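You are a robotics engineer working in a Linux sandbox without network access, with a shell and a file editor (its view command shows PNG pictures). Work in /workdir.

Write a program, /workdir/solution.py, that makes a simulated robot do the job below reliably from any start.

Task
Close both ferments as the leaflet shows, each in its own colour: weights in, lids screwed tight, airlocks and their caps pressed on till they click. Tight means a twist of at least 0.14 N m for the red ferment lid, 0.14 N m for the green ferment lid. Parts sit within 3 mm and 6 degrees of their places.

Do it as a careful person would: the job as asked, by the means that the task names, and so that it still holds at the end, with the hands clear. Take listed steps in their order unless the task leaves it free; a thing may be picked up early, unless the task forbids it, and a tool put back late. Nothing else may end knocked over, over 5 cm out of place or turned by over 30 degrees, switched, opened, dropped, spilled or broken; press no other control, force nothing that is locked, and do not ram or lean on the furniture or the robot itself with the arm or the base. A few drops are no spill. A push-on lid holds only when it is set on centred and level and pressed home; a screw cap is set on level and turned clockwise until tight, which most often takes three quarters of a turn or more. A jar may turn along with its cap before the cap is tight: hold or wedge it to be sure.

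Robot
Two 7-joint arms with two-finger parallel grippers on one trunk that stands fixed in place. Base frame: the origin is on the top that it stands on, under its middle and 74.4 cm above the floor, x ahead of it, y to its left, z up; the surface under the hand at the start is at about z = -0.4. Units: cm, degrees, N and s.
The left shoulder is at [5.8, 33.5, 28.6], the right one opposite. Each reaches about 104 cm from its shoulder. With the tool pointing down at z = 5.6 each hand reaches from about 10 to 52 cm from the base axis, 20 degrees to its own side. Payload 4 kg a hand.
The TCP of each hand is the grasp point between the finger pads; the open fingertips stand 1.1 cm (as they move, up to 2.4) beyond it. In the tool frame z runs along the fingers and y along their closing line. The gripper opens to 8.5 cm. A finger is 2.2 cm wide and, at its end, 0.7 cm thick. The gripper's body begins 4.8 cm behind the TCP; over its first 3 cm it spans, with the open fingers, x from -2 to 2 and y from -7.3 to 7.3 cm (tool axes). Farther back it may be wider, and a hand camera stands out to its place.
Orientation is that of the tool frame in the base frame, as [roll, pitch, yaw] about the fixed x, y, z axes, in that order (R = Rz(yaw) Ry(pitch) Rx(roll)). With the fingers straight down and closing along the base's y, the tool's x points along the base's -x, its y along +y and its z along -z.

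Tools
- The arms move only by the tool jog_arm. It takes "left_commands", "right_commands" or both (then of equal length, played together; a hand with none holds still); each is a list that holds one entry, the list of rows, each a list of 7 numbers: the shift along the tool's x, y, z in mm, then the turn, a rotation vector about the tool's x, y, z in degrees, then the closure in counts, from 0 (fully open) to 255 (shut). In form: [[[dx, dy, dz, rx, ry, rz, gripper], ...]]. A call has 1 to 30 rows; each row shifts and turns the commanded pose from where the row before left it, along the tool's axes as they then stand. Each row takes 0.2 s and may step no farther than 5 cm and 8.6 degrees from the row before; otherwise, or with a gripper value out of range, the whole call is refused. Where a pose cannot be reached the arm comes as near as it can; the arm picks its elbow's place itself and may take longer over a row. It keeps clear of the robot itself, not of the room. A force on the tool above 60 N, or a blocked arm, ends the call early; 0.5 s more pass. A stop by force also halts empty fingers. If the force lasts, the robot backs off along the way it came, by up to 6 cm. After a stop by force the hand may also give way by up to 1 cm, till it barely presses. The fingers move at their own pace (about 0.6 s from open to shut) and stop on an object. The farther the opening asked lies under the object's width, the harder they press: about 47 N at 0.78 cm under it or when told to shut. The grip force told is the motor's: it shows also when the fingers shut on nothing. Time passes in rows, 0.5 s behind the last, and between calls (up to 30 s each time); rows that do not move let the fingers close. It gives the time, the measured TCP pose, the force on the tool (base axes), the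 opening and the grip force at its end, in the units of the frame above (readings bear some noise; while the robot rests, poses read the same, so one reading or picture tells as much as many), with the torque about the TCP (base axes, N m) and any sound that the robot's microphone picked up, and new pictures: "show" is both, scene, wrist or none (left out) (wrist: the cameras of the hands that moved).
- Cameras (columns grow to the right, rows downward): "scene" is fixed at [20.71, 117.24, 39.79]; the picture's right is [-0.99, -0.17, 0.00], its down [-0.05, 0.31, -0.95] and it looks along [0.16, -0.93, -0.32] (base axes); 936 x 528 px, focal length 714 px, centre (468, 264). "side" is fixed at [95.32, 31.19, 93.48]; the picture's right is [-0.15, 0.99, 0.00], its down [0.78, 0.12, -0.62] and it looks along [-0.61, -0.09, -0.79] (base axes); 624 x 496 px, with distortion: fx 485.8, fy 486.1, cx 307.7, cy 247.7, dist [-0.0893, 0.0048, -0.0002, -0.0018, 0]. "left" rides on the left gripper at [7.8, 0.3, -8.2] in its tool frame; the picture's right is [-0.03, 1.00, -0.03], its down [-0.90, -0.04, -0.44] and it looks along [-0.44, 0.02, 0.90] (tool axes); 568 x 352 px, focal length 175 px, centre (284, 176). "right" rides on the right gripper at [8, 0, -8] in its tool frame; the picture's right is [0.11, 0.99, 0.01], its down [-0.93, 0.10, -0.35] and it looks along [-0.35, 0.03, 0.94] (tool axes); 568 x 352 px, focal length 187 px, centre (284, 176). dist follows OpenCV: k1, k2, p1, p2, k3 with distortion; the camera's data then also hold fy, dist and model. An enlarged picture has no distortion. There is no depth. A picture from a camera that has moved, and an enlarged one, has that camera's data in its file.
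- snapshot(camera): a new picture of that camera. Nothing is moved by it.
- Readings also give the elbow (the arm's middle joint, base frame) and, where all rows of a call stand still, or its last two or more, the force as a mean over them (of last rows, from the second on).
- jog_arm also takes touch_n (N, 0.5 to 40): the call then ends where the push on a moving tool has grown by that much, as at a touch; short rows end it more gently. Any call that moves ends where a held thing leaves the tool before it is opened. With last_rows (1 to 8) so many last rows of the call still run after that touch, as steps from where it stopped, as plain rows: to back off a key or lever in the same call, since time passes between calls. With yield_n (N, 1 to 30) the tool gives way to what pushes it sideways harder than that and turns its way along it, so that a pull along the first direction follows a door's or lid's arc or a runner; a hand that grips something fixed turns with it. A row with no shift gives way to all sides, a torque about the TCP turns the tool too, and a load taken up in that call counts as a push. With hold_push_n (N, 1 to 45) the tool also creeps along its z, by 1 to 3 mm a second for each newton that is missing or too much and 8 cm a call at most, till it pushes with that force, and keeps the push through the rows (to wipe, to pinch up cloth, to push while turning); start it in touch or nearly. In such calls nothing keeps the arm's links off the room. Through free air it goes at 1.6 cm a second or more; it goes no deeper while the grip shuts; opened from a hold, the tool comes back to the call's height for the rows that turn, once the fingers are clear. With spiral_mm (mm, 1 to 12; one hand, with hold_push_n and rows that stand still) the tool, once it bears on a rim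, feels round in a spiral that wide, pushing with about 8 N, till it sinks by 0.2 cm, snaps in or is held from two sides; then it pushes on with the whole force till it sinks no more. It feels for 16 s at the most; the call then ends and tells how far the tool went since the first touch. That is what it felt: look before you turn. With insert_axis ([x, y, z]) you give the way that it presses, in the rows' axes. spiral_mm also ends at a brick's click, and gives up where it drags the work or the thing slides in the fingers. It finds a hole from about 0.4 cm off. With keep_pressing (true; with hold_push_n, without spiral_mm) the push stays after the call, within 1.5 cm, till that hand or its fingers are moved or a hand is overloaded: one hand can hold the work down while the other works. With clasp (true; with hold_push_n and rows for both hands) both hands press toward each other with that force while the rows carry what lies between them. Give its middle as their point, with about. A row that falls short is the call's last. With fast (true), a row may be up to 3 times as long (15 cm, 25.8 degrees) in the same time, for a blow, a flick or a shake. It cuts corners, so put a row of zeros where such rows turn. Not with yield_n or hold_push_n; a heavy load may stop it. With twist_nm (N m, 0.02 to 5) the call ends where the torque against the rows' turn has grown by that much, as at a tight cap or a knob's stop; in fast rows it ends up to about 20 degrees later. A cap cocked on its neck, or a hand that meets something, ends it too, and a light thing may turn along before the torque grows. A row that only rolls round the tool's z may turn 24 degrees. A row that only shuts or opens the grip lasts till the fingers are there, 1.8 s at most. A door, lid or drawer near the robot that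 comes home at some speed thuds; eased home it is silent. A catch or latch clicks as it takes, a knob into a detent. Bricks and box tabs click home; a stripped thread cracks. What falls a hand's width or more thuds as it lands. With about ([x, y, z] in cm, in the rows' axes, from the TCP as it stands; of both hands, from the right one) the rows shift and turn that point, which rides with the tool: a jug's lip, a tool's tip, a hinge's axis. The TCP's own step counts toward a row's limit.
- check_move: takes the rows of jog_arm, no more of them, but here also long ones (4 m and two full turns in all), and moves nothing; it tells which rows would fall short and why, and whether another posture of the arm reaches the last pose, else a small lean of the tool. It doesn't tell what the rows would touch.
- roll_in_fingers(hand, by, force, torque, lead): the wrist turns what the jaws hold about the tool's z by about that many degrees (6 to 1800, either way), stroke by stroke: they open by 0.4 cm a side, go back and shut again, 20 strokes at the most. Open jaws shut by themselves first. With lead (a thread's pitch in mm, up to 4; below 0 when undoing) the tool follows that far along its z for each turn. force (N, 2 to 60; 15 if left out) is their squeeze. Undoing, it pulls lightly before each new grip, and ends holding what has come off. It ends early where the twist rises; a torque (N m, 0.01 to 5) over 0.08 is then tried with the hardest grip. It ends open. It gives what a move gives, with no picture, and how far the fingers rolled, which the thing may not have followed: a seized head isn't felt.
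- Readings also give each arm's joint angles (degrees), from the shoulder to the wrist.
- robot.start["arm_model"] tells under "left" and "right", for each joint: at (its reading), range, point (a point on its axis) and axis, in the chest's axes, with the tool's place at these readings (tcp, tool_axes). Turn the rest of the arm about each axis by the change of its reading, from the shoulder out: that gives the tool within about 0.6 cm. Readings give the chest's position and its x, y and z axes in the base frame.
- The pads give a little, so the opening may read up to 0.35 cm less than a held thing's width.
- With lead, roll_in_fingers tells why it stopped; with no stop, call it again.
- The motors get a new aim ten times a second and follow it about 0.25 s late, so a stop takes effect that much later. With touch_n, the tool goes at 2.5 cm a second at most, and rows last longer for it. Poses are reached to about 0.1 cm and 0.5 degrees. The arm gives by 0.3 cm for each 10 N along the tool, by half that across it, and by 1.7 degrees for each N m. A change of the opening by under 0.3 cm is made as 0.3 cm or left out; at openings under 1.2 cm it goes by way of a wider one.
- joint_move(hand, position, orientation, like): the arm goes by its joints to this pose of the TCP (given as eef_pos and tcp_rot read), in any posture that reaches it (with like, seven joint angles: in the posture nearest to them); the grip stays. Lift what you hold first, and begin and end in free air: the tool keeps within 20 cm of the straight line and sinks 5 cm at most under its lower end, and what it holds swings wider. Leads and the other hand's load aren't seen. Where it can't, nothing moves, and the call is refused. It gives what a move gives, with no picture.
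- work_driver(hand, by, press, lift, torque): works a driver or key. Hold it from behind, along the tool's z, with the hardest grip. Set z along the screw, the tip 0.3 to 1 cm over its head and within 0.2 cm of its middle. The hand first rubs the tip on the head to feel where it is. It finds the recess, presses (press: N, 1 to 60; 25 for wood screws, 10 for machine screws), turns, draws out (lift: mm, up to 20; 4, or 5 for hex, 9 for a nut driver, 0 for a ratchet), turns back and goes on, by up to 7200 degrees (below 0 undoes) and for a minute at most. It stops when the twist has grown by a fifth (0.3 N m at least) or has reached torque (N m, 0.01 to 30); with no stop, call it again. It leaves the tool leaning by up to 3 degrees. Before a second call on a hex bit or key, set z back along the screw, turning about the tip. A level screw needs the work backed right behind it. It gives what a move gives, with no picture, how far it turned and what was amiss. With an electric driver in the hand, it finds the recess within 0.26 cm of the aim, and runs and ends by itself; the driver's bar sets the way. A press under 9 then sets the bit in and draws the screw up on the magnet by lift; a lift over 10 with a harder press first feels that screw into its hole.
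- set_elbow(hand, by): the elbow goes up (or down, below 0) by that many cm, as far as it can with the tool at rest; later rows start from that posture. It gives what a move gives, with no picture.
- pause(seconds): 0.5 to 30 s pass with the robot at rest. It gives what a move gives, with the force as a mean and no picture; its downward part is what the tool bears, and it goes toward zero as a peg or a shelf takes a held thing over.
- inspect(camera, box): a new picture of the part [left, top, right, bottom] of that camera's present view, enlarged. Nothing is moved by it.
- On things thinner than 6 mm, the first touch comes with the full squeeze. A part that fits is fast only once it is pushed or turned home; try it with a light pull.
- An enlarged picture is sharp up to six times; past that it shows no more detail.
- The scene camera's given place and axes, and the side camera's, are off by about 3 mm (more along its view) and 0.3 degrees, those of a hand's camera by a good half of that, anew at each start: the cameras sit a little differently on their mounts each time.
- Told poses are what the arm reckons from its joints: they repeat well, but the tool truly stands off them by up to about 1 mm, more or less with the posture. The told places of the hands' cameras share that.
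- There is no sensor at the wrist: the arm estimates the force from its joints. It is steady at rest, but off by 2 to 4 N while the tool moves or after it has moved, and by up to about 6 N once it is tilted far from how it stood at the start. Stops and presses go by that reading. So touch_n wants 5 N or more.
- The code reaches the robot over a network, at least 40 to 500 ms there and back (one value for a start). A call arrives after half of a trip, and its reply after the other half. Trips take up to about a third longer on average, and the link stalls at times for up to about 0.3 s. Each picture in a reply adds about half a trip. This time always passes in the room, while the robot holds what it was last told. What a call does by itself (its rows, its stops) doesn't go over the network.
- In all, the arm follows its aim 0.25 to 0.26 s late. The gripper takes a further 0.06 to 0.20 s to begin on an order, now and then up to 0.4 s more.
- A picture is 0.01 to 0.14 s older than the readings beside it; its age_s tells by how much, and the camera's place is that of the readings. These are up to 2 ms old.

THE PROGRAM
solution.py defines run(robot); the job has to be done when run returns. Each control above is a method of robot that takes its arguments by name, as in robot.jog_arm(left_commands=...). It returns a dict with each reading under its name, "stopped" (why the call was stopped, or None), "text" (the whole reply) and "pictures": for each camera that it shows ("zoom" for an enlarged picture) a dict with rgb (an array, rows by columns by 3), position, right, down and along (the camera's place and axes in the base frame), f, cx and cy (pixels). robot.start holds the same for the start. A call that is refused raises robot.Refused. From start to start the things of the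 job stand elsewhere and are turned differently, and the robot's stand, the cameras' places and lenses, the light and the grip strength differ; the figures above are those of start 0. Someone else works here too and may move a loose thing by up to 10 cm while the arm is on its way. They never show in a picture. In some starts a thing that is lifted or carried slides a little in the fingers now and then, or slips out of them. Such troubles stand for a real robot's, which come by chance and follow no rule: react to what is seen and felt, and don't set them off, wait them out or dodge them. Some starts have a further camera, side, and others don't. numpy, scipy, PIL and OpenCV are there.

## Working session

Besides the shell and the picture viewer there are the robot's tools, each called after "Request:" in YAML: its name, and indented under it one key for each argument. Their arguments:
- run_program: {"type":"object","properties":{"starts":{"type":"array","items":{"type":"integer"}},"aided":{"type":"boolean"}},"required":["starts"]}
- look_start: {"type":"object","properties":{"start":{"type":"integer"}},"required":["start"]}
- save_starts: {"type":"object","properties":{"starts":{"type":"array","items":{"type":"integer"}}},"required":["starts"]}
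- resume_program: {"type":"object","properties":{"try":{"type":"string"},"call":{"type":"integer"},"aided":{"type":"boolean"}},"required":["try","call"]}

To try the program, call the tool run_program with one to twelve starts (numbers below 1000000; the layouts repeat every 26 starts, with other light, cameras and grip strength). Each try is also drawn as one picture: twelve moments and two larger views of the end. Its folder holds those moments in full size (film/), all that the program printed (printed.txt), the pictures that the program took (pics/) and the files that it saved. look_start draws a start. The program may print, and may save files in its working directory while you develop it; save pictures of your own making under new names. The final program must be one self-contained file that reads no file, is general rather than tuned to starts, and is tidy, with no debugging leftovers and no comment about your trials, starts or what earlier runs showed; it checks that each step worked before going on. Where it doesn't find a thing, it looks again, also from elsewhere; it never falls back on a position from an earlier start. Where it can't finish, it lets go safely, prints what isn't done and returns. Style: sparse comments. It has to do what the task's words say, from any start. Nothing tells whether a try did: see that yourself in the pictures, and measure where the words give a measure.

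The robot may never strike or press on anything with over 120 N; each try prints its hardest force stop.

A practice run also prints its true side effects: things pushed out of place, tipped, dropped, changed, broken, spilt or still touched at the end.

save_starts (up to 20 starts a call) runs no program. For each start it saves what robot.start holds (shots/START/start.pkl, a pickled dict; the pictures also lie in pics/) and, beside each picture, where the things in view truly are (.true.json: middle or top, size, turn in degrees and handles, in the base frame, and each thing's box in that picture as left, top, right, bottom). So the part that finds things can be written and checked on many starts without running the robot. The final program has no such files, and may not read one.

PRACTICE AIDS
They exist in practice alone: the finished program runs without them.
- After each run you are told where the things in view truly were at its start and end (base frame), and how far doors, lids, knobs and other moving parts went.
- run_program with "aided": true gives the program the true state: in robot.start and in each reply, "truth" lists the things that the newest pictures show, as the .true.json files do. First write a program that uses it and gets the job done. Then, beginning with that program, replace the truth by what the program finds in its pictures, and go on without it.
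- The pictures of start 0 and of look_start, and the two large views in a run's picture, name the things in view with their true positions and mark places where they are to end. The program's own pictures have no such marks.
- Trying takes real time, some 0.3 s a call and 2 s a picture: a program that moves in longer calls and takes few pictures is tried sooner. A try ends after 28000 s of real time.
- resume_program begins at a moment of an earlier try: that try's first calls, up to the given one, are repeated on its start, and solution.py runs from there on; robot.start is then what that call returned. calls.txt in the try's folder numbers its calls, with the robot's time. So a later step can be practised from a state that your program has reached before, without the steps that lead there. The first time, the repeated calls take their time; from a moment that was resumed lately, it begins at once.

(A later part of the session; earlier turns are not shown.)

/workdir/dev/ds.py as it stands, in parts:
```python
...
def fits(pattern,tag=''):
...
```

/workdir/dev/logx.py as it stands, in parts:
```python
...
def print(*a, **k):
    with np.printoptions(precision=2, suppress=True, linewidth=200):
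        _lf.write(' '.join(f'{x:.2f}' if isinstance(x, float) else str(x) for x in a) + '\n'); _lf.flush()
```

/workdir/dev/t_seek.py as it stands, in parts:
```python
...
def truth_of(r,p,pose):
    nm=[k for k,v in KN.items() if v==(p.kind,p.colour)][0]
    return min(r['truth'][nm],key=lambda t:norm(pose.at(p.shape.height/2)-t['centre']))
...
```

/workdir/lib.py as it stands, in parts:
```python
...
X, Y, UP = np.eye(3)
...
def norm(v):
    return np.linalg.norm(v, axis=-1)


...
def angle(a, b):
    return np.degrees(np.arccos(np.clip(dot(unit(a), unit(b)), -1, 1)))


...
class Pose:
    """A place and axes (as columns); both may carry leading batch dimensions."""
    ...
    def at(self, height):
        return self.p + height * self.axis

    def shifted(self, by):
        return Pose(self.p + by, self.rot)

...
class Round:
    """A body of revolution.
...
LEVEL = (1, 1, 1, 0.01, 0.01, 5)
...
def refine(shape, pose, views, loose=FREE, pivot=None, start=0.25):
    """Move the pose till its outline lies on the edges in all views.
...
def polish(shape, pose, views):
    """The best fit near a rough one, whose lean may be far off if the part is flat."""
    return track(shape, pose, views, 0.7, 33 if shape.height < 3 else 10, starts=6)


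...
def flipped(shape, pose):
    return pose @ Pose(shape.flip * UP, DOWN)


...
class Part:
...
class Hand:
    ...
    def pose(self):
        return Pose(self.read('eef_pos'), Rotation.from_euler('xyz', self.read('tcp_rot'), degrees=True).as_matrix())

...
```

```bash
cd /workdir && cat src/25_fit.py && cat dev/rec.py && cat dev/st.py
```

```text
# ---------------------------------------------------------------- fitting outlines

FREE = (0.5, 0.5, 0.5, 10, 10, 10)
LEVEL = (1, 1, 1, 0.01, 0.01, 5)
SIDEWAYS = (1, 1, 0.02, 0.01, 0.01, 5)
GRIPPED = (0.04, 0.02, 0.04, 0.3, 0.7, 0.3)
SLID = (0.08, 0.02, 0.12, 0.3, 1.5, 0.3)
RESTING = (0.1, 0.1, 0.02, 0.1, 0.1, 0.1)
FIXED = (0.02, 0.02, 0.02, 0.1, 0.1, 0.1)


@dataclass
class Fit:
    pose: Pose
    match: float

    def __lt__(self, other):
        return self.match < other.match


def doubled(normals):
    return np.stack([normals[..., 0] ** 2 - normals[..., 1] ** 2, 2 * normals[..., 0] * normals[..., 1]], -1)


def nearest_edges(view, pixels, normals, spread):
    """For each outline pixel, how far along its normal an edge lies, and how sure that is."""
    step = max(0.6, spread / 5)
    offsets = step * np.arange(-int(3 * spread / step) - 1, int(3 * spread / step) + 2)
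    line = pixels[:, None] + offsets[:, None] * normals[:, None]
    aside = normals[:, None, ::-1] * [1, -1]
    tensor = sum(sample(view.tensor, line + k * aside) for k in (-1.5, 0, 1.5)) / 3
    across = dot(tensor[..., :2], doubled(normals)[:, None])
    strength = np.sqrt(np.maximum(2.5 * across - 1.5 * tensor[..., 2], 0))
    before, here, after = strength[:, :-2], strength[:, 1:-1], strength[:, 2:]
    peak = (here > before) & (here >= after)
    offsets = offsets[1:-1] + peak * 0.5 * step * (before - after) / np.minimum(before - 2 * here + after, -1e-6)
    near = peak * np.exp(-0.5 * (offsets / spread) ** 2)
    sure = (near * here ** 2 / (here ** 2 + 1.5 * view.grain + 4)).max(1)
    share = (near * here) ** 2
    return (share * offsets).sum(1) / (share.sum(1) + 1e-9), sure


def refine(shape, pose, views, loose=FREE, pivot=None, start=0.25):
    """Move the pose till its outline lies on the edges in all views.

    loose tells how far it is expected to shift along and turn about the pivot's axes.
    Each picture may slide a little as well, since no camera's aim is known exactly.
    """
    pivot = pivot or pose
    stiffness = np.concatenate([1 / np.square(loose)] + [[(400 / view.f) ** 2] * 2 for view in views])
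    state, moved = np.zeros(len(stiffness)), pose
    for spread in [*np.geomspace(start, 0.04, 9), 0.04, 0.04]:
        normal, gradient, found, length = np.diag(stiffness), -stiffness * state, 0, 0
        for i, view in enumerate(views):
            points, pixels, normals, lengths = view.trace(shape, moved)
            lengths = lengths * view.shows(points)
            if lengths.sum() < 1:
                continue
            points, pixels, normals, lengths = (item[lengths > 0] for item in (points, pixels, normals, lengths))
            scale, slide = np.median(view.scale(points)), slice(6 + 2 * i, 8 + 2 * i)
            offsets, sure = nearest_edges(view, pixels + state[slide], normals, max(spread * scale, 1.0))
            pull = dot(view.project(points + 0.01 * np.eye(3)[:, None]) - pixels, normals).T * 100
            rows = np.zeros((len(points), len(state)))
            rows[:, :3] = pull @ pivot.rot
            rows[:, 3:6] = np.radians(np.cross(points - pivot.p, pull) @ pivot.rot)
            rows[:, slide] = normals
            weighted = rows.T * lengths * sure / (0.5 + (0.03 * scale) ** 2)
            normal, gradient = normal + weighted @ rows, gradient + weighted @ offsets
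            found, length = found + lengths @ sure, length + lengths.sum()
        state = state + np.linalg.solve(normal, gradient)
        change = Pose(state[:3], Rotation.from_rotvec(state[3:6], degrees=True).as_matrix())
        moved = pivot @ change @ pivot.inverse() @ pose
    return Fit(moved, found / (length + 1))


def rank(shape, poses, shifts, views, spread, colour=None):
    """Score every pose at every shift by edge directions and colour, shaped (poses, shifts)."""
    count = len(poses.p)
    found, length, tinted, seen = np.zeros((4, count, len(shifts)))
    batches = np.array_split(np.arange(count), 1 + count * (len(shifts) + 10) // 5000)
    for view in views:
        middle = shape.outline(poses[::1 + count // 50], view.eye)[0].mean((0, 1))
        slides = np.float32(view.project(middle + shifts) - view.project(middle))[:, None]
        for batch in batches:
            _, pixels, normals, lengths = view.trace(shape, poses[batch])
            edges = view.edges(np.float32(pixels)[:, None] + slides, spread * view.scale(middle))
            wanted = np.float32(np.dstack([doubled(normals) * lengths[..., None], 0 * lengths]))
            found[batch] += (edges.reshape(*edges.shape[:2], -1) @ wanted.reshape(len(batch), -1, 1))[..., 0]
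            length[batch] += (edges[..., 2] @ np.float32(lengths)[..., None])[..., 0]
            if colour:
                inside = np.float32(view.project(poses[batch].place(shape.inside)))[:, None] + slides
                clear = sample(view.clear, inside)
                tinted[batch] += (sample(view.tint(colour), inside) * clear).sum(-1)
                seen[batch] += clear.sum(-1)
    return found / (0.5 * length + 0.5 * length.max() + 1) + 0.5 * tinted / (seen + 1)


def peaks(score, size, count):
    """Indices of the highest local maxima."""
    tops = np.argwhere((score == ndimage.maximum_filter(score, size)) & (score > 0))
    return [tuple(top) for top in tops[np.argsort(-score[tuple(tops.T)])[:count]]]


def distinct_best(scores, axes, count, degrees):
    """Indices of the best scores whose axes lie at least so far apart."""
    for _ in range(count):
        i = scores.argmax()
        yield i
        scores = scores - 10 * (angle(axes, axes[i]) < degrees)


def blobs(shape, colour, views, area, floor, doubt):
    """Places within the area (x and y ranges) where all views show a patch of this colour."""
    radius = min(shape.core[0], 2.4)
    heights = np.arange(min(shape.radius, shape.height / 2), min(shape.core[2], 6) + THICK + 0.6)
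    axes = [np.arange(*area[0], 0.4), np.arange(*area[1], 0.4), floor + heights]
    cells = grid(*axes).reshape(*map(len, axes), 3)
    total, seen = 0, 0
    for view in views:
        pixels = view.project(cells)
        clear = sample(view.clear, pixels)
        total, seen = total + clear * np.log(sample(view.tint(colour), pixels) + 0.15), seen + clear
    agreed = (np.exp(total / np.maximum(seen, 1)) - 0.15) * (seen >= min(2, len(views)))
    patch = ndimage.gaussian_filter(agreed, (1.3 * radius, 1.3 * radius, 0))
    around = [np.roll(patch, at, (0, 1)) for at in np.rint(circle(shape.radius + 2.2)[:, :2] / 0.4).astype(int)]
    score = patch - np.quantile(around, 0.7, axis=0)
    tops = {top: score[top] * (1 - 2 * doubt(cells[top])) for top in peaks(score, (9, 9, 15), 40)}
    return [cells[top] for top in sorted(tops, key=tops.get)[-(9 if colour == 'pale' else 5):] if tops[top] > 0.05]


def track(shape, pose, views, distance=0.6, degrees=8.0, starts=1):
    """The best fit within this distance and lean of the pose."""
    middle = Pose(pose.at(shape.height / 2), pose.rot)
    leans = np.linspace(-degrees, degrees, 1 + 2 * int(np.ceil(degrees * max(shape.height, 4) / 48)))
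    turns = Rotation.from_rotvec(grid(leans, leans, [0]), degrees=True).as_matrix()
    poses = middle @ Pose(np.zeros((len(turns), 3)), turns) @ middle.inverse() @ pose
    steps = np.linspace(-distance, distance, 7)
    shifts = grid(steps, steps, steps[1:-1])
    score = rank(shape, poses, shifts, views, distance / 6)
    fits = [refine(shape, poses[i].shifted(shifts[score[i].argmax()]), views, FREE, middle, distance / 4)
            for i in distinct_best(score.max(1), poses.axis, starts, 0.5 * degrees)]
    return max(fits)


def polish(shape, pose, views):
    """The best fit near a rough one, whose lean may be far off if the part is flat."""
    return track(shape, pose, views, 0.7, 33 if shape.height < 3 else 10, starts=6)


def realign(shape, pose, views, loose):
    """The best fit of something that stands as before, but may have been nudged."""
    rough = track(shape, pose, views, 0.6, 0).pose.at(shape.height / 2) - pose.at(shape.height / 2)
    fits = [refine(shape, pose.shifted(shift), views, loose, start=0.12)
            for shift in (0, rough * loose[:3], *circle(0.3, 0, 4))]
    return max(fits, key=lambda fit: fit.match - 0.1 * norm(fit.pose.p - pose.p))


def fit_held(shape, tool, held, view):
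    """The best fit of a part in the fingers, which leave it free only to slide and to pitch."""
    slides = grid(np.linspace(-0.9, 0.9, 19), np.linspace(-21, 21, 15), np.linspace(-1.6, 2.72, 28))
    doubts = np.abs(slides) @ [0.1, 0.004, 0.03]
    poses = tool @ Pose(slides * [1, 0, 1], turn(Y, slides[:, 1])) @ held
    score = rank(shape, poses, np.zeros((1, 3)), [view], 0.06)[:, 0] - doubts
    unmoved = refine(shape, tool @ held, [view], GRIPPED, tool, 0.12)
    results = [(unmoved.match + 0.03, unmoved)]
    straight = np.flatnonzero(norm(slides[:, :2]) < 0.01)
    for i in [*np.argsort(-score)[:6], *straight[np.argsort(-score[straight])[:2]]]:
        fit = refine(shape, poses[i], [view], SLID, tool, 0.08)
        results.append((fit.match - doubts[i], fit))
    return max(results, key=lambda result: result[0])[1]


AXES = np.vstack([direction(tilt, np.linspace(0, 360, 1 + int(29 * np.sin(np.radians(tilt))), endpoint=False))
                  for tilt in (0, 18, 34, 50, 63, 76, 90, 104, 118, 134, 156, 180)])


def nearest_views(views, point):
    return sorted((view for view in views if view.shows(point)), key=lambda view: norm(view.eye - point))[:4]


def search(shape, colour, views, area, floor, doubt):
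    """Scored fits of a part that rests in any attitude on the floor, or a board higher, within the area."""
    axes, steps = np.tile(AXES, (2, 1)), np.linspace(-1, 1, 9) * (0.8 + 0.1 * shape.height)
    shifts, guesses = grid(steps, steps, [0]), []
    for spot in blobs(shape, colour, views, area, floor, doubt):
        near = nearest_views(views, spot)
        feet = spot - np.mean(shape.core[1:]) * axes
        feet[:, 2] = floor + shape.underside(axes) + np.repeat([0, THICK], len(AXES))
        poses = Pose(feet, frame(axes, [0.3, 0.4, 0.5]))
        score = rank(shape, poses, shifts, near, 0.5 * steps[5], colour)
        best = score.max(1) + 0.04 * (axes[:, 2] > 0.99) - 0.05 * (axes[:, 2] < -0.4)
        guesses += [(best[i] - doubt(spot), poses[i].shifted(shifts[score[i].argmax()]), near)
                    for i in distinct_best(best, axes, 3, 20)]
    for _, pose, near in sorted(guesses, key=lambda guess: -guess[0])[:8]:
        fit = track(shape, pose, near)
        if shape.ends_alike and fit.pose.axis[2] < 0:
            fit.pose = flipped(shape, fit.pose)
        tint = tint_of(shape, fit.pose, colour, near)
        shown = sum(view.shows(fit.pose.place(shape.cloud)).mean() for view in near)
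        if tint > 0.25:
            yield fit.match + 0.2 * min(tint, 0.8) - 0.4 * ramp(shown, 1.8, 0.8), fit


def tint_of(shape, pose, colour, views):
    points = pose.place(shape.inside)
    values = [sample(view.tint(colour), view.project(points))[view.shows(points)] for view in views]
    return np.concatenate([[0], *values]).mean()


def flipped(shape, pose):
    return pose @ Pose(shape.flip * UP, DOWN)


def openness(shape, pose, views):
    """How much the foot end of a cup looks like its open one: dark within, and with the right edges."""
    darkness = []
    for view in views:
        grey = view.rgb.mean(2, np.float32)
        rim = np.max([sample(grey, view.project(pose.place(circle(r))))
                      for r in np.linspace(shape.bore, shape.radius - 0.04, 4)], axis=0)
        inside = sample(grey, view.project(pose.place(circle(0.75 * shape.bore))))
        darkness.append(np.median(np.log((rim + 10) / (inside + 10))))
    this_way, other_way = (refine(shape, way, views).match for way in (pose, flipped(shape, pose)))
    return np.mean(darkness) + 3 * (this_way - other_way)


def camera_correction(tool, views):
    """How a hand camera sits off its told place, judged by where it sees the open pads."""
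    camera, steps = views[0].camera, np.linspace(-0.56, 0.56, 17)
    shifts = grid(steps, steps, steps) @ camera.rot.T
    best = shifts[rank(PADS, tool.shifted(shifts), np.zeros((1, 3)), views, 0.03).argmax()]
    fit = refine(PADS, tool.shifted(best), views, (0.5, 0.5, 0.5, 0.01, 0.01, 0.3), camera, 0.05)
    return camera.inverse() @ tool @ fit.pose.inverse() @ camera, fit.match


def find_slabs(slab, views, area, heights, count):
    """Fits of a slab that lies flat within the area at one of these heights, the best first."""
    cell, half = 0.4, 40
    points, steps, _ = slab.outline(ORIGIN, np.array([1, 1, 1e3]))
    flat = steps / np.sqrt(norm(steps))[:, None]
    levels, yaws = np.unique(points[steps[:, 2] == 0, 2].round(1)), np.arange(0, 180, 4)
    xs, ys = np.arange(*area[0], cell), np.arange(*area[1], cell)
    score = np.zeros((len(heights), len(yaws), len(xs), len(ys)), np.float32)
    for (i, height), level in itertools.product(enumerate(heights), levels):
        cells = grid(xs, ys, [height + level]).reshape(len(xs), len(ys), 3)
        total, seen = 0, 0.7
        for view in views:
            pixels = view.project(cells)
            edges = view.edges(pixels, 0.2 * view.f / (view.eye[2] - height))
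            ways = unit(view.project(cells + 0.1 * direction(90, [0, 45])[:, None, None]) - pixels)
            total, seen = total - dot(edges[..., :2], doubled(ways)), seen + edges[..., 2]
        chosen = points[:, 2].round(1) == level
        for j, rot in enumerate(turn(UP, yaws)):
            kernel = np.zeros((2 * half + 1, 2 * half + 1, 2), np.float32)
            at = np.rint(points[chosen] @ rot.T / cell).astype(int) + half
            np.add.at(kernel, (at[:, 0], at[:, 1]), doubled(flat[chosen] @ rot.T))
            score[i, j] += sum(cv2.filter2D(np.float32(total[k] / seen), -1, kernel[..., k]) for k in (0, 1))
    fits = []
    for x, y in peaks(score.max((0, 1)), 11, count):
        yaw = yaws[score[..., x, y].max(0).argmax()]
        poses = [Pose(np.array([xs[x], ys[y], z]), turn(UP, yaw + more)) for z in heights for more in (0, 180)]
        fits.append(max(refine(slab, pose, views, LEVEL, start=0.4) for pose in poses))
    return sorted(fits, reverse=True)


def surface_points(views, table):
    """Points on textured surfaces, by stereo between pictures taken a few cm apart."""
    main = views[0]
    logs = [np.log(blur(view.rgb, 0.7) + 20) for view in views]
    texture, *others = (image - blur(image, 3) for image in logs)
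    power = blur(dot(texture, texture), 1.8)
    pixels = grid(*map(np.arange, power.shape))[:, ::-1].reshape(*power.shape, 2)
    rays = np.dstack([(pixels - main.centre) / main.f, np.ones_like(power)]) @ main.axes
    corners = ([120, 120, 240, 240], [200, 360, 360, 200])
    nearness, step = np.linspace(1 / 150, 1 / (main.eye[2] - table - 29), 110, retstep=True)
    score = np.zeros((len(nearness), *power.shape), np.float32)
    for layer, near in zip(score, nearness):
        level = main.eye - rays[corners] / rays[corners][:, 2:] / near
        for view, other in zip(views[1:], others):
            move = cv2.getPerspectiveTransform(np.float32(view.project(level)), np.float32(pixels[corners]))
            moved = cv2.warpPerspective(other, move, power.shape[::-1])
            layer += blur(dot(texture, moved), 1.8) / (power + blur(dot(moved, moved), 1.8) + 0.0006)
    best = np.array([rows.argmax(0) for rows in score.swapaxes(0, 1)]).clip(1, len(nearness) - 2)
    before, here, after = (np.take_along_axis(score, best[None] + i, 0)[0] for i in (-1, 0, 1))
    for i, layer in enumerate(score):
        layer[np.abs(best - i) < 5] = -1
    sure = np.int16(best * ((here > 0.75) & (here > score.max(0) + 0.12) & (rays[..., 2] < -0.2)) * main.clear)
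    cv2.filterSpeckles(sure, 0, 25, 1)
    near = nearness[best] + 0.5 * step * (before - after) / np.minimum(before - 2 * here + after, -1e-6)
    chosen = (sure > 0) & (dot(texture, texture) > power)
    return main.eye - rays[chosen] / rays[chosen][:, 2:] / near[chosen][:, None]
class Rec:
    def __init__(s, robot):
        s._r = robot; s.start = robot.start; s.Refused = robot.Refused; s._f = open('rec.pkl', 'wb'); s.n = 0; s.truth = {}; s._put('start', {}, robot.start)
    def _put(s, name, kw, r):
        for t in r.get('truth', []): s.truth[t['name']] = [u for u in r['truth'] if u['name'] == t['name']]
        r = dict(r); r['pictures'] = {k: dict(c, rgb=cv2.imencode('.png', c['rgb'])[1]) for k, c in r.get('pictures', {}).items()}
        pickle.dump((name, kw, r), s._f); s._f.flush()
    def __getattr__(s, name):
        def call(**kw):
            s.n += 1
            try: r = getattr(s._r, name)(**kw)
            except s.Refused as e:
                s._put(name, kw, {'refused': str(e)}); print('REFUSED', name, e); raise
            s._put(name, kw, r); return r
        return call
import sys,pickle,gzip,lib
from lib import *
np.set_printoptions(precision=2,suppress=True,linewidth=200)
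def _rich(o):
    if isinstance(o, (list, tuple)): return type(o)(map(_rich, o))
    if isinstance(o, np.ndarray) and o.dtype == np.float16: return np.float32(o)
    if isinstance(o, dict):
        d = {k: _rich(v) for k, v in o.items()}
        if '__cls' not in d: return d
        r = object.__new__(vars(lib)[d.pop('__cls')]); vars(r).update(d); return r
    return o
def recs(run):
    f=open(f'runs/{run}/rec.pkl','rb'); R=[]
    while True:
        try: R.append(pickle.load(f))
        except Exception: return R
def state(run,n):
    d=_rich(pickle.load(gzip.open(f'runs/{run}/state_{n}.pkl')))
    class R: start=pickle.load(open(f'runs/{run}/first.pkl','rb'))
    j=Job(R); j.readings.update(d['readings']); j.world=d['world']
    for h,g in zip(j.hands,d['hands']): vars(h).update(vars(g))
    return j
```

```bash
cd /workdir && ls runs/*/fits.pkl | wc -l && ls runs/*/fits.pkl | tail -40 && cat dev/logx.py && cat dev/t_conf.py
```

```text
61
runs/022_start15/fits.pkl
runs/022_start6/fits.pkl
runs/022_start9/fits.pkl
runs/023_start0/fits.pkl
runs/023_start10/fits.pkl
runs/023_start11/fits.pkl
runs/023_start18/fits.pkl
runs/023_start19/fits.pkl
runs/023_start3/fits.pkl
runs/023_start53/fits.pkl
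runs/023_start60/fits.pkl
runs/024_start3/fits.pkl
runs/026_start22/fits.pkl
runs/026_start23/fits.pkl
runs/026_start24/fits.pkl
runs/030_start22/fits.pkl
runs/030_start23/fits.pkl
runs/030_start24/fits.pkl
runs/030_start48/fits.pkl
runs/030_start49/fits.pkl
runs/030_start50/fits.pkl
runs/031_start50/fits.pkl
runs/036_start117/fits.pkl
runs/037_start117/fits.pkl
runs/038_start117/fits.pkl
runs/040_start203/fits.pkl
runs/040_start205/fits.pkl
runs/044_start205/fits.pkl
runs/048_start256/fits.pkl
runs/048_start257/fits.pkl
runs/058_start205/fits.pkl
runs/058_start303/fits.pkl
runs/058_start308/fits.pkl
runs/058_start60/fits.pkl
runs/064_start326/fits.pkl
runs/064_start327/fits.pkl
runs/064_start328/fits.pkl
runs/065_start323/fits.pkl
runs/065_start329/fits.pkl
runs/065_start334/fits.pkl
import pickle, time, sys
_lf = open('log.txt', 'a')
def print(*a, **k):
    with np.printoptions(precision=2, suppress=True, linewidth=200):
        _lf.write(' '.join(f'{x:.2f}' if isinstance(x, float) else str(x) for x in a) + '\n'); _lf.flush()
import sys; sys.path.insert(0,'dev')
from t_seek import *
rng=np.random.default_rng(0); last=None; j=object.__new__(Job); n=0; t0=time.time()
_o=lib.openness; O=[]
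def op(*a): O.append(round(float(_o(*a)),2)); return O[-1]
lib.openness=op
for r in fits(sys.argv[1]):
    if not r['tag'].startswith(('seek','loc')) or len(sys.argv)>2 and r['shape'] not in sys.argv[2:]: continue
    if r['tag'].startswith('seek'): last=r; continue
    j.world=w=world_of(r); p=w.parts[r['part'].split()[0],r['shape']]; S=p.shape
    if last and last['part']==r['part'] and 0<r['n']-last['n']<14 and not (r['shape'] in('jar','cap','bell') and abs(r['pose'].axis[2])<.5): p.pose=last['pose']; how='hunt'
    else: m=Pose(r['pose'].at(S.height/2),r['pose'].rot); p.pose=m@Pose(rng.uniform(-.35,.35,3),turn(rng.normal(size=3)*[1,1,0],rng.uniform(0,38) if S.height<3 else 6))@m.inverse()@r['pose']; how=''
    O.clear(); ok=j.confirm(p,r['views']); t=truth_of(r,p,r['pose']); e=p.middle-t['centre']; a=angle(p.pose.axis,UP); n+=1
    if not ok or norm(e)>.3 or abs(a-t['tilt'])>3 or O and abs(O[0])<.25: print(r['run'],r['n'],r['shape'],how,ok,e,round(a),t['tilt'],O,flush=True)
print(n,(time.time()-t0)/n)
```

```bash
cd /workdir && cat dev/frompics.py && cat dev/ringset.py && cat dev/debug.py && df -h . | tail -1
```

```text
import sys,json,glob,pickle
from lib import *
from PIL import Image
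np.set_printoptions(precision=2,suppress=True,linewidth=200)
def pic(f):
    d=json.load(open(f[:-4]+'.json')); d['rgb']=np.array(Image.open(f).convert('RGB')); return d
def survey_of(run, start):
    fs=sorted(glob.glob(f'runs/{run}/pics/*.png')); fs=[f for f in fs if '/000_' not in f]
    class R: pass
    r=R(); r.start=start; j=Job(r); it=iter(fs); pans=[]; triples=[]
    def at(h,p):
        t=camera_of(p)@h.mount.inverse(); j.readings[h.side+'_eef_pos']=t.p; j.readings[h.side+'_tcp_rot']=Rotation.from_matrix(t.rot).as_euler('xyz',degrees=True); return p
    for h in j.hands:
        pads=[at(h,pic(next(it))) for _ in range(2)]
        c,m=camera_correction(h.pose,[View(p) for p in pads]); h.correction=c
        for _ in range(3):
            pans.append(h.view(stitch([at(h,pic(next(it))) for _ in range(4)])))
            triples.append([h.view(at(h,pic(next(it)))) for _ in range(3)])
    return j,pans,triples
def draw(w,pts,out):
    tops=(w.clutter<=0).sum(2)*w.CELL-3
    a=cv2.resize(cv2.applyColorMap(np.uint8(np.clip(tops/30*255,0,255)),cv2.COLORMAP_JET),None,fx=4,fy=4,interpolation=cv2.INTER_NEAREST)
    b=np.zeros_like(a); P=np.vstack(pts); P=P[P[:,2]>w.table+1]; P=P[P[:,2].argsort()]
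    c=np.rint((P-w.CORNER)/w.CELL*4).astype(int); ok=(c[:,0]>=0)&(c[:,0]<a.shape[0])&(c[:,1]>=0)&(c[:,1]<a.shape[1])
    b[c[ok,0],c[ok,1]]=cv2.applyColorMap(np.uint8(np.clip(P[ok,2]/30*255,0,255)),cv2.COLORMAP_JET)[:,0]
    cv2.imwrite(out,np.vstack([a[::-1,::-1],b[::-1,::-1]]))
import sys; sys.path.insert(0,'dev')
from frompics import *
def ringset(run, s, true):
    start=pickle.load(open(f'shots/{s}/start.pkl','rb'))
    j,pans,tr=survey_of(run,start); j.world.read_furniture(pans)
    w=j.world; out=[]
    T=Pose(np.array([true[0],true[1],true[2]-1.65]),turn(UP,true[3]))
    print('stand',w.stand.p,bearing(w.stand.rot[:,0]),'true',T.p,true[3])
    h=j.hands[1]; ring=w.ring('green'); tring=min([T@p for p,_ in STAND.sockets],key=lambda r:norm(r.p-ring.p))
    fs=sorted(glob.glob(f'runs/{run}/pics/*zoom.png'),key=lambda f:int(f.split('/')[-1].split('_')[0]))
    prev=None; print(ring.p)
    for i,f in enumerate(fs):
        d=json.load(open(f[:-4]+'.json')); c=camera_of(d); l=c.inverse().place(ring.at(1)[None])[0]
        px=d['f']*l[:2]/l[2]+[d['cx'],d['cy']]
        if 0<l[2]<32 and norm(px-np.array(Image.open(f).size)/2)<130 and d["f"]>400 and d['down'][2]>0.8:
            p=pic(f); t=c@h.mount.inverse(); j.readings['right_eef_pos']=t.p; j.readings['right_tcp_rot']=Rotation.from_matrix(t.rot).as_euler('xyz',degrees=True); j.readings['right_gripper_width']=6
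            v=h.view(p)
            if prev and prev[0]==i-1: out.append((f.split('/')[-1],[prev[1],v])); prev=None
            else: prev=(i,v)
    return dict(stand=w.stand,ring=ring,true=tring,pairs=out)
D=[ringset('066_start342',342,(23.1,-17.5,0.8,-128)),ringset('063_start334',334,(17.8,-11.1,1.0,-107))]
pickle.dump(D,open('data/rings.pkl','wb'))
for d in D:
    print('prior err',d['ring'].p-d['true'].p)
    for n,vs in d['pairs']:
        f=realign(RING,d['ring'],vs,LEVEL); print(n,'%.2f'%f.match,f.pose.p-d['true'].p,'grain',[round(v.grain,1) for v in vs],[ (v.eye-d['ring'].p).round() for v in vs])
import os, traceback
cv2.setNumThreads(1)
_J = {'fits': []}
def _name(p): return {'jar': {'red': 'chilli jar', 'green': 'gherkin jar'}[p.ferment], 'weight': 'pickle weight', 'bell': 'airlock bell', 'lid': p.ferment + ' ferment lid', 'airlock': p.ferment + ' airlock', 'cap': p.ferment + ' airlock cap'}[p.kind]
def _true(p, pose=None):
    pose = pose or p.pose; ts = _J['robot'].truth.get(_name(p))
    return min(ts, key=lambda t: norm(pose.at(p.shape.height / 2) - t['centre'])) if ts and pose else None
def _err(p, pose=None):
    pose = pose or p.pose; t = _true(p, pose)
    if pose is None: return 'NONE'
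    m = pose.at(p.shape.height / 2)
    with np.printoptions(precision=2, suppress=True):
        return f'at {m} tilt {angle(pose.axis, UP):.1f}' + (f" err {m - t['centre']} true tilt {t['tilt']}" if t else '')
_refine = refine
def refine(shape, pose, views, *a, **k):
    f = _refine(shape, pose, views, *a, **k); _J.setdefault('fits', []).append((shape, f, views)); del _J['fits'][:-6]; return f
def _crop(v, shape, pose, size=300):
    P, px, n, l = v.trace(shape, pose); lo, hi = px.min(0), px.max(0); c = (lo + hi) / 2; h = (hi - lo).max() * .62; k = size / 2 / h
    im = cv2.warpAffine(np.clip(v.rgb, 0, 255).astype(np.uint8)[..., ::-1].copy(), np.c_[np.eye(2) * k, size / 2 - k * c], (size, size), flags=cv2.INTER_CUBIC)
    for q in px[(l > 0) & v.shows(P)]: cv2.circle(im, tuple(int(round(x * 16)) for x in (q - c) * k + size / 2), 16, (255, 0, 0), -1, cv2.LINE_AA, 4)
    return im
def _draw(tag, pose=None):
    shape, f, views = _J['fits'][-1]; views = _J.pop('views', views); os.makedirs('dbg', exist_ok=True); n = _J['robot'].n
    h = _J.get('hand'); name = [k for k, s in SHAPES.items() if s is shape]
    with open('fits.pkl', 'ab') as o: pickle.dump(dict(tag=tag, n=n, shape=name and name[0], pose=_plain(pose or f.pose), prior=_plain(_J.pop('prior', None)), tool=h and _plain(h.pose), match=f.match, part=str(_J.get('part')), truth=dict(_J['robot'].truth),
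        views=[dict(rgb=cv2.imencode('.png', np.uint8(np.clip(v.rgb, 0, 255)))[1], clear=cv2.imencode('.png', v.clear)[1], position=v.eye, right=v.axes[0], down=v.axes[1], along=v.axes[2], f=v.f, cx=v.centre[0] + .5, cy=v.centre[1] + .5) for v in views]), o)
    for i, v in enumerate(views):
        im = _crop(v, shape, pose or f.pose)
        for c, w in (((0, 0, 0), 3), ((255, 255, 255), 1)): cv2.putText(im, f'{n} {tag}', (2, 14), 0, .5, c, w)
        cv2.imwrite(f'dbg/{n:04d}_{tag}_{i}.png', im)
def _ms(n): return 'm ' + ' '.join(f'{f.match:.2f}' for _, f, _ in _J['fits'][-n:])
def _hook(cls, name, after=None, before=None):
    f = getattr(cls, name)
    def g(self, *a, **k):
        if before: before(self, *a, **k)
        try: r = f(self, *a, **k)
        except Setback as e:
            if after and name in ('jog', 'check_carrier', 'check_load'): after(self, 'EXC', *a, **k)
            raise
        if after: after(self, r, *a, **k)
        return r
    setattr(cls, name, g)
def _t(): return f"[{_J['robot'].n} {_J['job'].readings['clock']:.0f}s]"
def _jog(h, r, steps, **k):
    ex = [x for x in h.readings['text'].split('\n') if not x.startswith(('left_', 'right_', 'chest', 'clock')) and 'joints allow' not in x and 'head pan' not in x and x.strip()]
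    if k or r or ex or not np.any(steps): print('      ', _t(), h.side[0], len(steps), {a: b for a, b in k.items() if a != 'insert_axis'} or '', h.pose.p, 'F', h.read('contact_force'), 'Mz', float(h.read('moment')[2]), 'w', h.width, float(h.read('gripper_force')), 'j7', int(h.read('joint angles')[6]), ex or '', *(['short', float(_J['job'].shortfall(h))] if h.part and k else []))
_hook(Hand, 'jog', _jog)
_hook(Hand, 'swing_to', before=lambda h, g, q: h.pose.near(g, .1, 1) or print('   SWING', _t(), h.pose.p, g.p, q, h.read('joint angles')))
_hook(Hand, 'calibrate', lambda h, r: print('calib', h.side, h.correction.p, _ms(1)))
def _sv(j, r):
    print(_t(), 'survey table', j.world.table, 'stand', j.world.stand.p, len(j.world.boards))
    for p in j.world.parts.values():
        t = _true(p)
        if not t or norm(p.middle - t['centre']) > .5 or abs(angle(p.pose.axis, UP) - t['tilt']) > 6: print('  ', p, _err(p))
_hook(Job, 'survey', _sv)
def _cf(j, r, p, views): print('   confirm', _t(), r, _J.pop('tr', ''), _ms(3), _err(p), _J.pop('open', '')); _J['views'] = views; _draw('loc-' + p.kind, p.pose if r else None)
_hook(Job, 'confirm', _cf, lambda *a: _J.update(fits=[], tr=[]))
_hook(Job, 'tell_ends', lambda j, r, p: print('   ends', _t(), _err(p), _J.pop('tr', '')), lambda *a: _J.update(tr=[]))
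_track = track
def track(*a, **k):
    f = _track(*a, **k); _J['tr'] = (_J.get('tr', []) + [round(float(f.match), 2)])[-2:]; return f
_hook(Job, 'hunt', lambda j, r, p: print('   HUNT', _t(), p, _err(p)))
def _sk(w, f, p, views, area=None):
    if len(views) > 4: return
    f = f.pose and f
    print('   seek', f and (_err(p, f.pose), round(float(f.match), 2)), [(t['centre'], t['tilt']) for t in _J['robot'].truth.get(_name(p), [])])
    _J['fits'].append((p.shape, f or Fit(p.pose, 0), views)); _J.update(part=p, prior=p.pose); _draw('seek-' + p.kind)
_hook(World, 'seek', _sk)
def _cl(j, r, h): d = _J['held'].inverse() @ h.held; print('   load', _t(), r or '', _ms(3), 'moved', h.held.p - _J['held'].p, angle(d.axis, UP), _err(h.part, h.load)); _draw('held-' + h.part.kind, h.load)
_hook(Job, 'check_load', _cl, lambda j, h: _J.update(held=h.held, hand=h, prior=h.load))
_realign = realign
def realign(shape, pose, views, loose):
    f = _realign(shape, pose, views, loose); _J['fits'].append((shape, f, views)); return f
def _cc(j, r, h, p, hover): c = j.world.carrier(p); print('   carrier', _t(), r or '', _ms(2), 'moved', j.world.seat(p).p - _J['seat'].p, _err(c) if c else ''); _draw('for-' + p.kind)
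_hook(Job, 'check_carrier', _cc, lambda j, h, p, hv: _J.update(seat=j.world.seat(p)))
def _ap(j, k, p): print('   pick', _t(), k.hand.side, 'cost', k.cost, 'lean', angle(k.grasp.held.axis, -UP), 'tooltilt', angle(k.tool.axis, -UP), 'open', k.opening, 'STAGE' if k.rest else '', k.hand.read('joint angles').round())
_hook(Job, 'approach', _ap)
_hook(Job, 'take', lambda j, k, p: print('   taken', _ms(1)))
def _ft(j, r, p):
    c = j.world.carrier(p); t = _true(p); u = _true(c) if c else None
    if t and (u or not c):
        base = np.array(u['centre']) - c.shape.height / 2 * UP if c else j.world.ring(p.ferment).p
        print('   DONE', _t(), 'true foot on carrier', np.array(t['centre']) - p.shape.height / 2 * UP - base, 'tilt', t['tilt'], 'yaw', t['yaw'], u and u['yaw'])
_hook(Job, 'fit', _ft, lambda j, p: (print(_t(), f'{time.time() - _J["t0"]:.0f}r', '==', p), _save(j), _J.update(part=p)))
def _save(j):
    import gzip
    with gzip.open(f"state_{_J['robot'].n}.pkl", 'wb', 1) as f: pickle.dump(_plain({'world': j.world, 'hands': j.hands, 'readings': {k: v for k, v in j.readings.items() if k != 'pictures'}}), f)
def _plain(o):
    if isinstance(o, (list, tuple)): return type(o)(map(_plain, o))
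    if isinstance(o, dict): return {k: _plain(v) for k, v in o.items()}
    if isinstance(o, np.ndarray) and o.size > 1e6: return np.float16(np.minimum(o, 7))
    if type(o).__name__ in globals() and hasattr(o, '__dict__'): return {'__cls': type(o).__name__, **{k: _plain(v) for k, v in vars(o).items() if k not in ('robot', 'readings', 'other')}}
    return o
def _rich(o):
    if isinstance(o, (list, tuple)): return type(o)(map(_rich, o))
    if isinstance(o, np.ndarray) and o.dtype == np.float16: return np.float32(o)
    if isinstance(o, dict):
        d = {k: _rich(v) for k, v in o.items()}
        if '__cls' not in d: return d
        r = object.__new__(globals()[d.pop('__cls')]); vars(r).update({'bumps': [], **d} if 'false_places' in d else d); return r
    return o
def _restore(robot, fn):
    import gzip
    d = _rich(pickle.load(gzip.open(fn))); first = pickle.load(open(os.path.dirname(fn) + '/first.pkl', 'rb'))
    now, robot.start = robot.start, first; j = Job(robot); j.readings.update(d['readings']); j.readings.update(now); j.world = d['world']
    for h, g in zip(j.hands, d['hands']): vars(h).update(vars(g))
    j.lost = False; j.surveys = 1; robot.n = int(fn.split('_')[-1][:-4]); return j
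_open = openness
def openness(s, p, vs):
    r = _open(s, p, vs); _J['open'] = f'open {r:.2f} ' + _ms(2)
    if abs(p.axis[2]) < .5: print('   end', _J.pop('open')); _draw('end', p)
    return r
def _cs(j, r, h, p): print('   seated', _t(), r, _ms(1), p.pose.p - j.world.seat(p).p); _draw('in-' + p.kind)
_hook(Job, 'is_seated', _cs)
def _tg(j, r, h, p): print('   tight', _t(), np.array(r), 'turned', (_J['rel'] - _rel(j, p) - 200) % 360 + 200 if _true(p) else '')
def _rel(j, p): return _true(p) and _true(p)['yaw'] - _true(j.world.carrier(p))['yaw']
_hook(Job, 'tighten', _tg, lambda j, h, p: _true(p) and print('   wound', (_J['rel'] - _rel(j, p) - 200) % 360 + 200))
_hook(Job, 'screw_on', None, lambda j, h, t: _J.update(rel=_rel(j, h.part)))
def run(robot):
    _J['t0'] = time.time(); _J['robot'] = robot if hasattr(type(robot), 'replay') else Rec(robot); _J['job'] = _restore(_J['robot'], RESUME) if 'RESUME' in globals() else Job(_J['robot']); pickle.dump(_J['robot'].start, open('first.pkl', 'wb'))
    try: _J['job'].run()
    except (Exception, SystemExit): print('CRASH', traceback.format_exc().replace('\n', '\n>'))
    print(_t(), 'END', time.time() - _J['t0'])
_hook(Hand, 'raise_elbow', lambda h, r: print('   ELBOW', _t(), _J['j3'], '->', h.read('joint angles')[2], 'moved', float(norm(h.pose.p - _J['p3'])), h.readings['stopped'] or ''), lambda h: _J.update(j3=h.read('joint angles')[2], p3=h.pose.p))
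/dev/vda        252G   17G   66G  20% /
```

```bash
cd /workdir && cat dev/t_seek.py | head -40
cat > dev/jarloc.py <<'EOF'
import sys; sys.path.insert(0,'dev')
from t_seek import *
from multiprocessing import Pool
cv2.setNumThreads(1)
B=[(3.0, 0.5, 9.5), (2.64, 10.0, 11.5), (2.7, 0, 7.8)]; TOP=[(2.64, 11.5), (2.38, 11.5), (2.7, 7.84), (1.67, 7.58),(1.67, 0.35)]
def J(r): return Round(B,TOP+[r],core=(2.2, 1, 7.2), opaque=[(2.6, 1, 6.7), (1.67, 0.35, 7.6)], sure=0.35)
VAR={'now':J((2.33,.35)),'H':J((2.2,.5)),'K':J((2.33,.6)),'M':J((2.25,.52))}
def one(run):
    out=[]; rng=np.random.default_rng(0)
    for r in fits(run):
        if r['tag']!='loc-jar' or r['match']<.3: continue
        p=Part('jar',r['part'].split()[0]); t=truth_of(r,p,r['pose'])
        if not t: continue
        start=r['pose'].shifted(rng.uniform(-.25,.25,3)); row=[]
        for k,S in VAR.items():
            f=polish(S,start,r['views']); f=refine(S,f.pose,r['views'],start=.1); pose=f.pose
            if angle(pose.axis,UP)<7: pose=refine(S,Pose(pose.at(5.75)-5.75*UP),r['views'],LEVEL,start=.1).pose
            g=polish(S,flipped(S,start),r['views'])
            e=pose.at(5.75)-t['centre']
            row.append((norm(e[:2]),e[2],abs(angle(pose.axis,UP)-t['tilt']),f.match,f.match-g.match))
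        out.append((run,r['n'],t['tilt'],np.array(row)))
    return out
if __name__=='__main__':
    import glob
    runs=[f.split('/')[1] for f in sorted(glob.glob('runs/*/fits.pkl'))][-40:]
    with Pool(2) as p: R=sum(p.map(one,runs,1),[])
    pickle.dump(R,open('tmp/jarloc.pkl','wb'))
    for name,lo,hi in (('up',0,3),('lean',3,70),('lying',70,110)):
        A=np.array([r[3] for r in R if lo<=r[2]<hi and r[3][0,0]<1.5])
        print(name,len(A))
        for i,k in enumerate(VAR):
            a=A[:,i]; print('  ',k,'xy %.2f/%.2f z mean %.2f rms %.2f tilt %.1f m %.2f/%.2f flip margin %.2f/%.2f'%(np.sqrt((a[:,0]**2).mean()),a[:,0].max(),a[:,1].mean(),np.sqrt((a[:,1]**2).mean()),np.sqrt((a[:,2]**2).mean()),a[:,3].mean(),a[:,3].min(),a[:,4].mean(),a[:,4].min()))
EOF
time ./py dev/jarloc.py
```

```text
import sys; sys.path.insert(0,'dev')
from ds import *
import lib,glob,gzip
cv2.setNumThreads(1)
def rich(o):
    if isinstance(o,(list,tuple)): return type(o)(map(rich,o))
    if isinstance(o,np.ndarray) and o.dtype==np.float16: return np.float32(o)
    if isinstance(o,dict):
        d={k:rich(v) for k,v in o.items()}
        if '__cls' not in d: return d
        r=object.__new__(getattr(lib,d.pop('__cls'))); vars(r).update({'bumps': [], **d} if 'false_places' in d else d); return r
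    return o
def world_of(r):
    fs=sorted(glob.glob(f"runs/{r['run']}/state_*.pkl"),key=lambda f:abs(int(f.split('_')[-1][:-4])-r['n']))
    if fs: return rich(pickle.load(gzip.open(fs[0]))['world'])
    return pickle.load(open(f"data/world{r['run'].split('start')[1]}.pkl",'rb'))
def truth_of(r,p,pose):
    nm=[k for k,v in KN.items() if v==(p.kind,p.colour)][0]
    return min(r['truth'][nm],key=lambda t:norm(pose.at(p.shape.height/2)-t['centre']))
def restore(run,n):
    d=rich(pickle.load(gzip.open(f'runs/{run}/state_{n}.pkl'))); first=pickle.load(open(f'runs/{run}/first.pkl','rb'))
    j=Job(type('R',(),dict(start=first))); j.readings.update(d['readings']); j.world=d['world']
    for h,g in zip(j.hands,d['hands']): vars(h).update(vars(g))
    return j
if __name__=='__main__':
  for r in fits(sys.argv[1],'seek-'+(sys.argv[2] if len(sys.argv)>2 else '')):
    w=world_of(r); p=w.parts[r['part'].split()[0],r['shape']]; p.tries=1; p.false_places=[]; c=r['prior'].at(p.shape.height/2); t0=time.time()
    f=w.seek(p,r['views'],c[:2,None]+[-17,17]); f=f.pose and f; t=truth_of(r,p,r['prior'])
    print(r['run'],r['n'],r['shape'],f and (f.pose.at(p.shape.height/2)-t['centre'],round(angle(f.pose.axis,UP)),round(float(f.match),2)),t['tilt'],f'{time.time()-t0:.0f}s',flush=True)
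up 68
   now xy 0.09/0.16 z mean -0.04 rms 0.06 tilt 0.0 m 0.64/0.52 flip margin 0.31/0.10
   H xy 0.09/0.17 z mean -0.04 rms 0.06 tilt 0.0 m 0.65/0.53 flip margin 0.31/0.10
   K xy 0.09/0.17 z mean -0.04 rms 0.06 tilt 0.0 m 0.65/0.52 flip margin 0.31/0.09
   M xy 0.09/0.16 z mean -0.04 rms 0.06 tilt 0.0 m 0.65/0.53 flip margin 0.31/0.09
lean 4
   now xy 0.11/0.18 z mean -0.12 rms 0.12 tilt 0.6 m 0.52/0.45 flip margin 0.10/0.00
   H xy 0.13/0.18 z mean -0.04 rms 0.06 tilt 0.4 m 0.54/0.46 flip margin 0.12/0.03
   K xy 0.15/0.18 z mean -0.02 rms 0.05 tilt 0.3 m 0.54/0.46 flip margin 0.14/0.05
   M xy 0.13/0.18 z mean -0.04 rms 0.06 tilt 0.4 m 0.54/0.46 flip margin 0.12/0.03
lying 6
   now xy 0.09/0.12 z mean -0.10 rms 0.15 tilt 1.2 m 0.50/0.47 flip margin 0.03/-0.07
   H xy 0.11/0.15 z mean 0.05 rms 0.09 tilt 0.6 m 0.53/0.49 flip margin 0.05/-0.05
   K xy 0.13/0.16 z mean 0.10 rms 0.12 tilt 0.5 m 0.52/0.50 flip margin 0.04/-0.04
   M xy 0.11/0.15 z mean 0.05 rms 0.10 tilt 0.6 m 0.53/0.49 flip margin 0.05/-0.04
real	2m33.930s
user	4m49.822s
sys	0m5.700s
```

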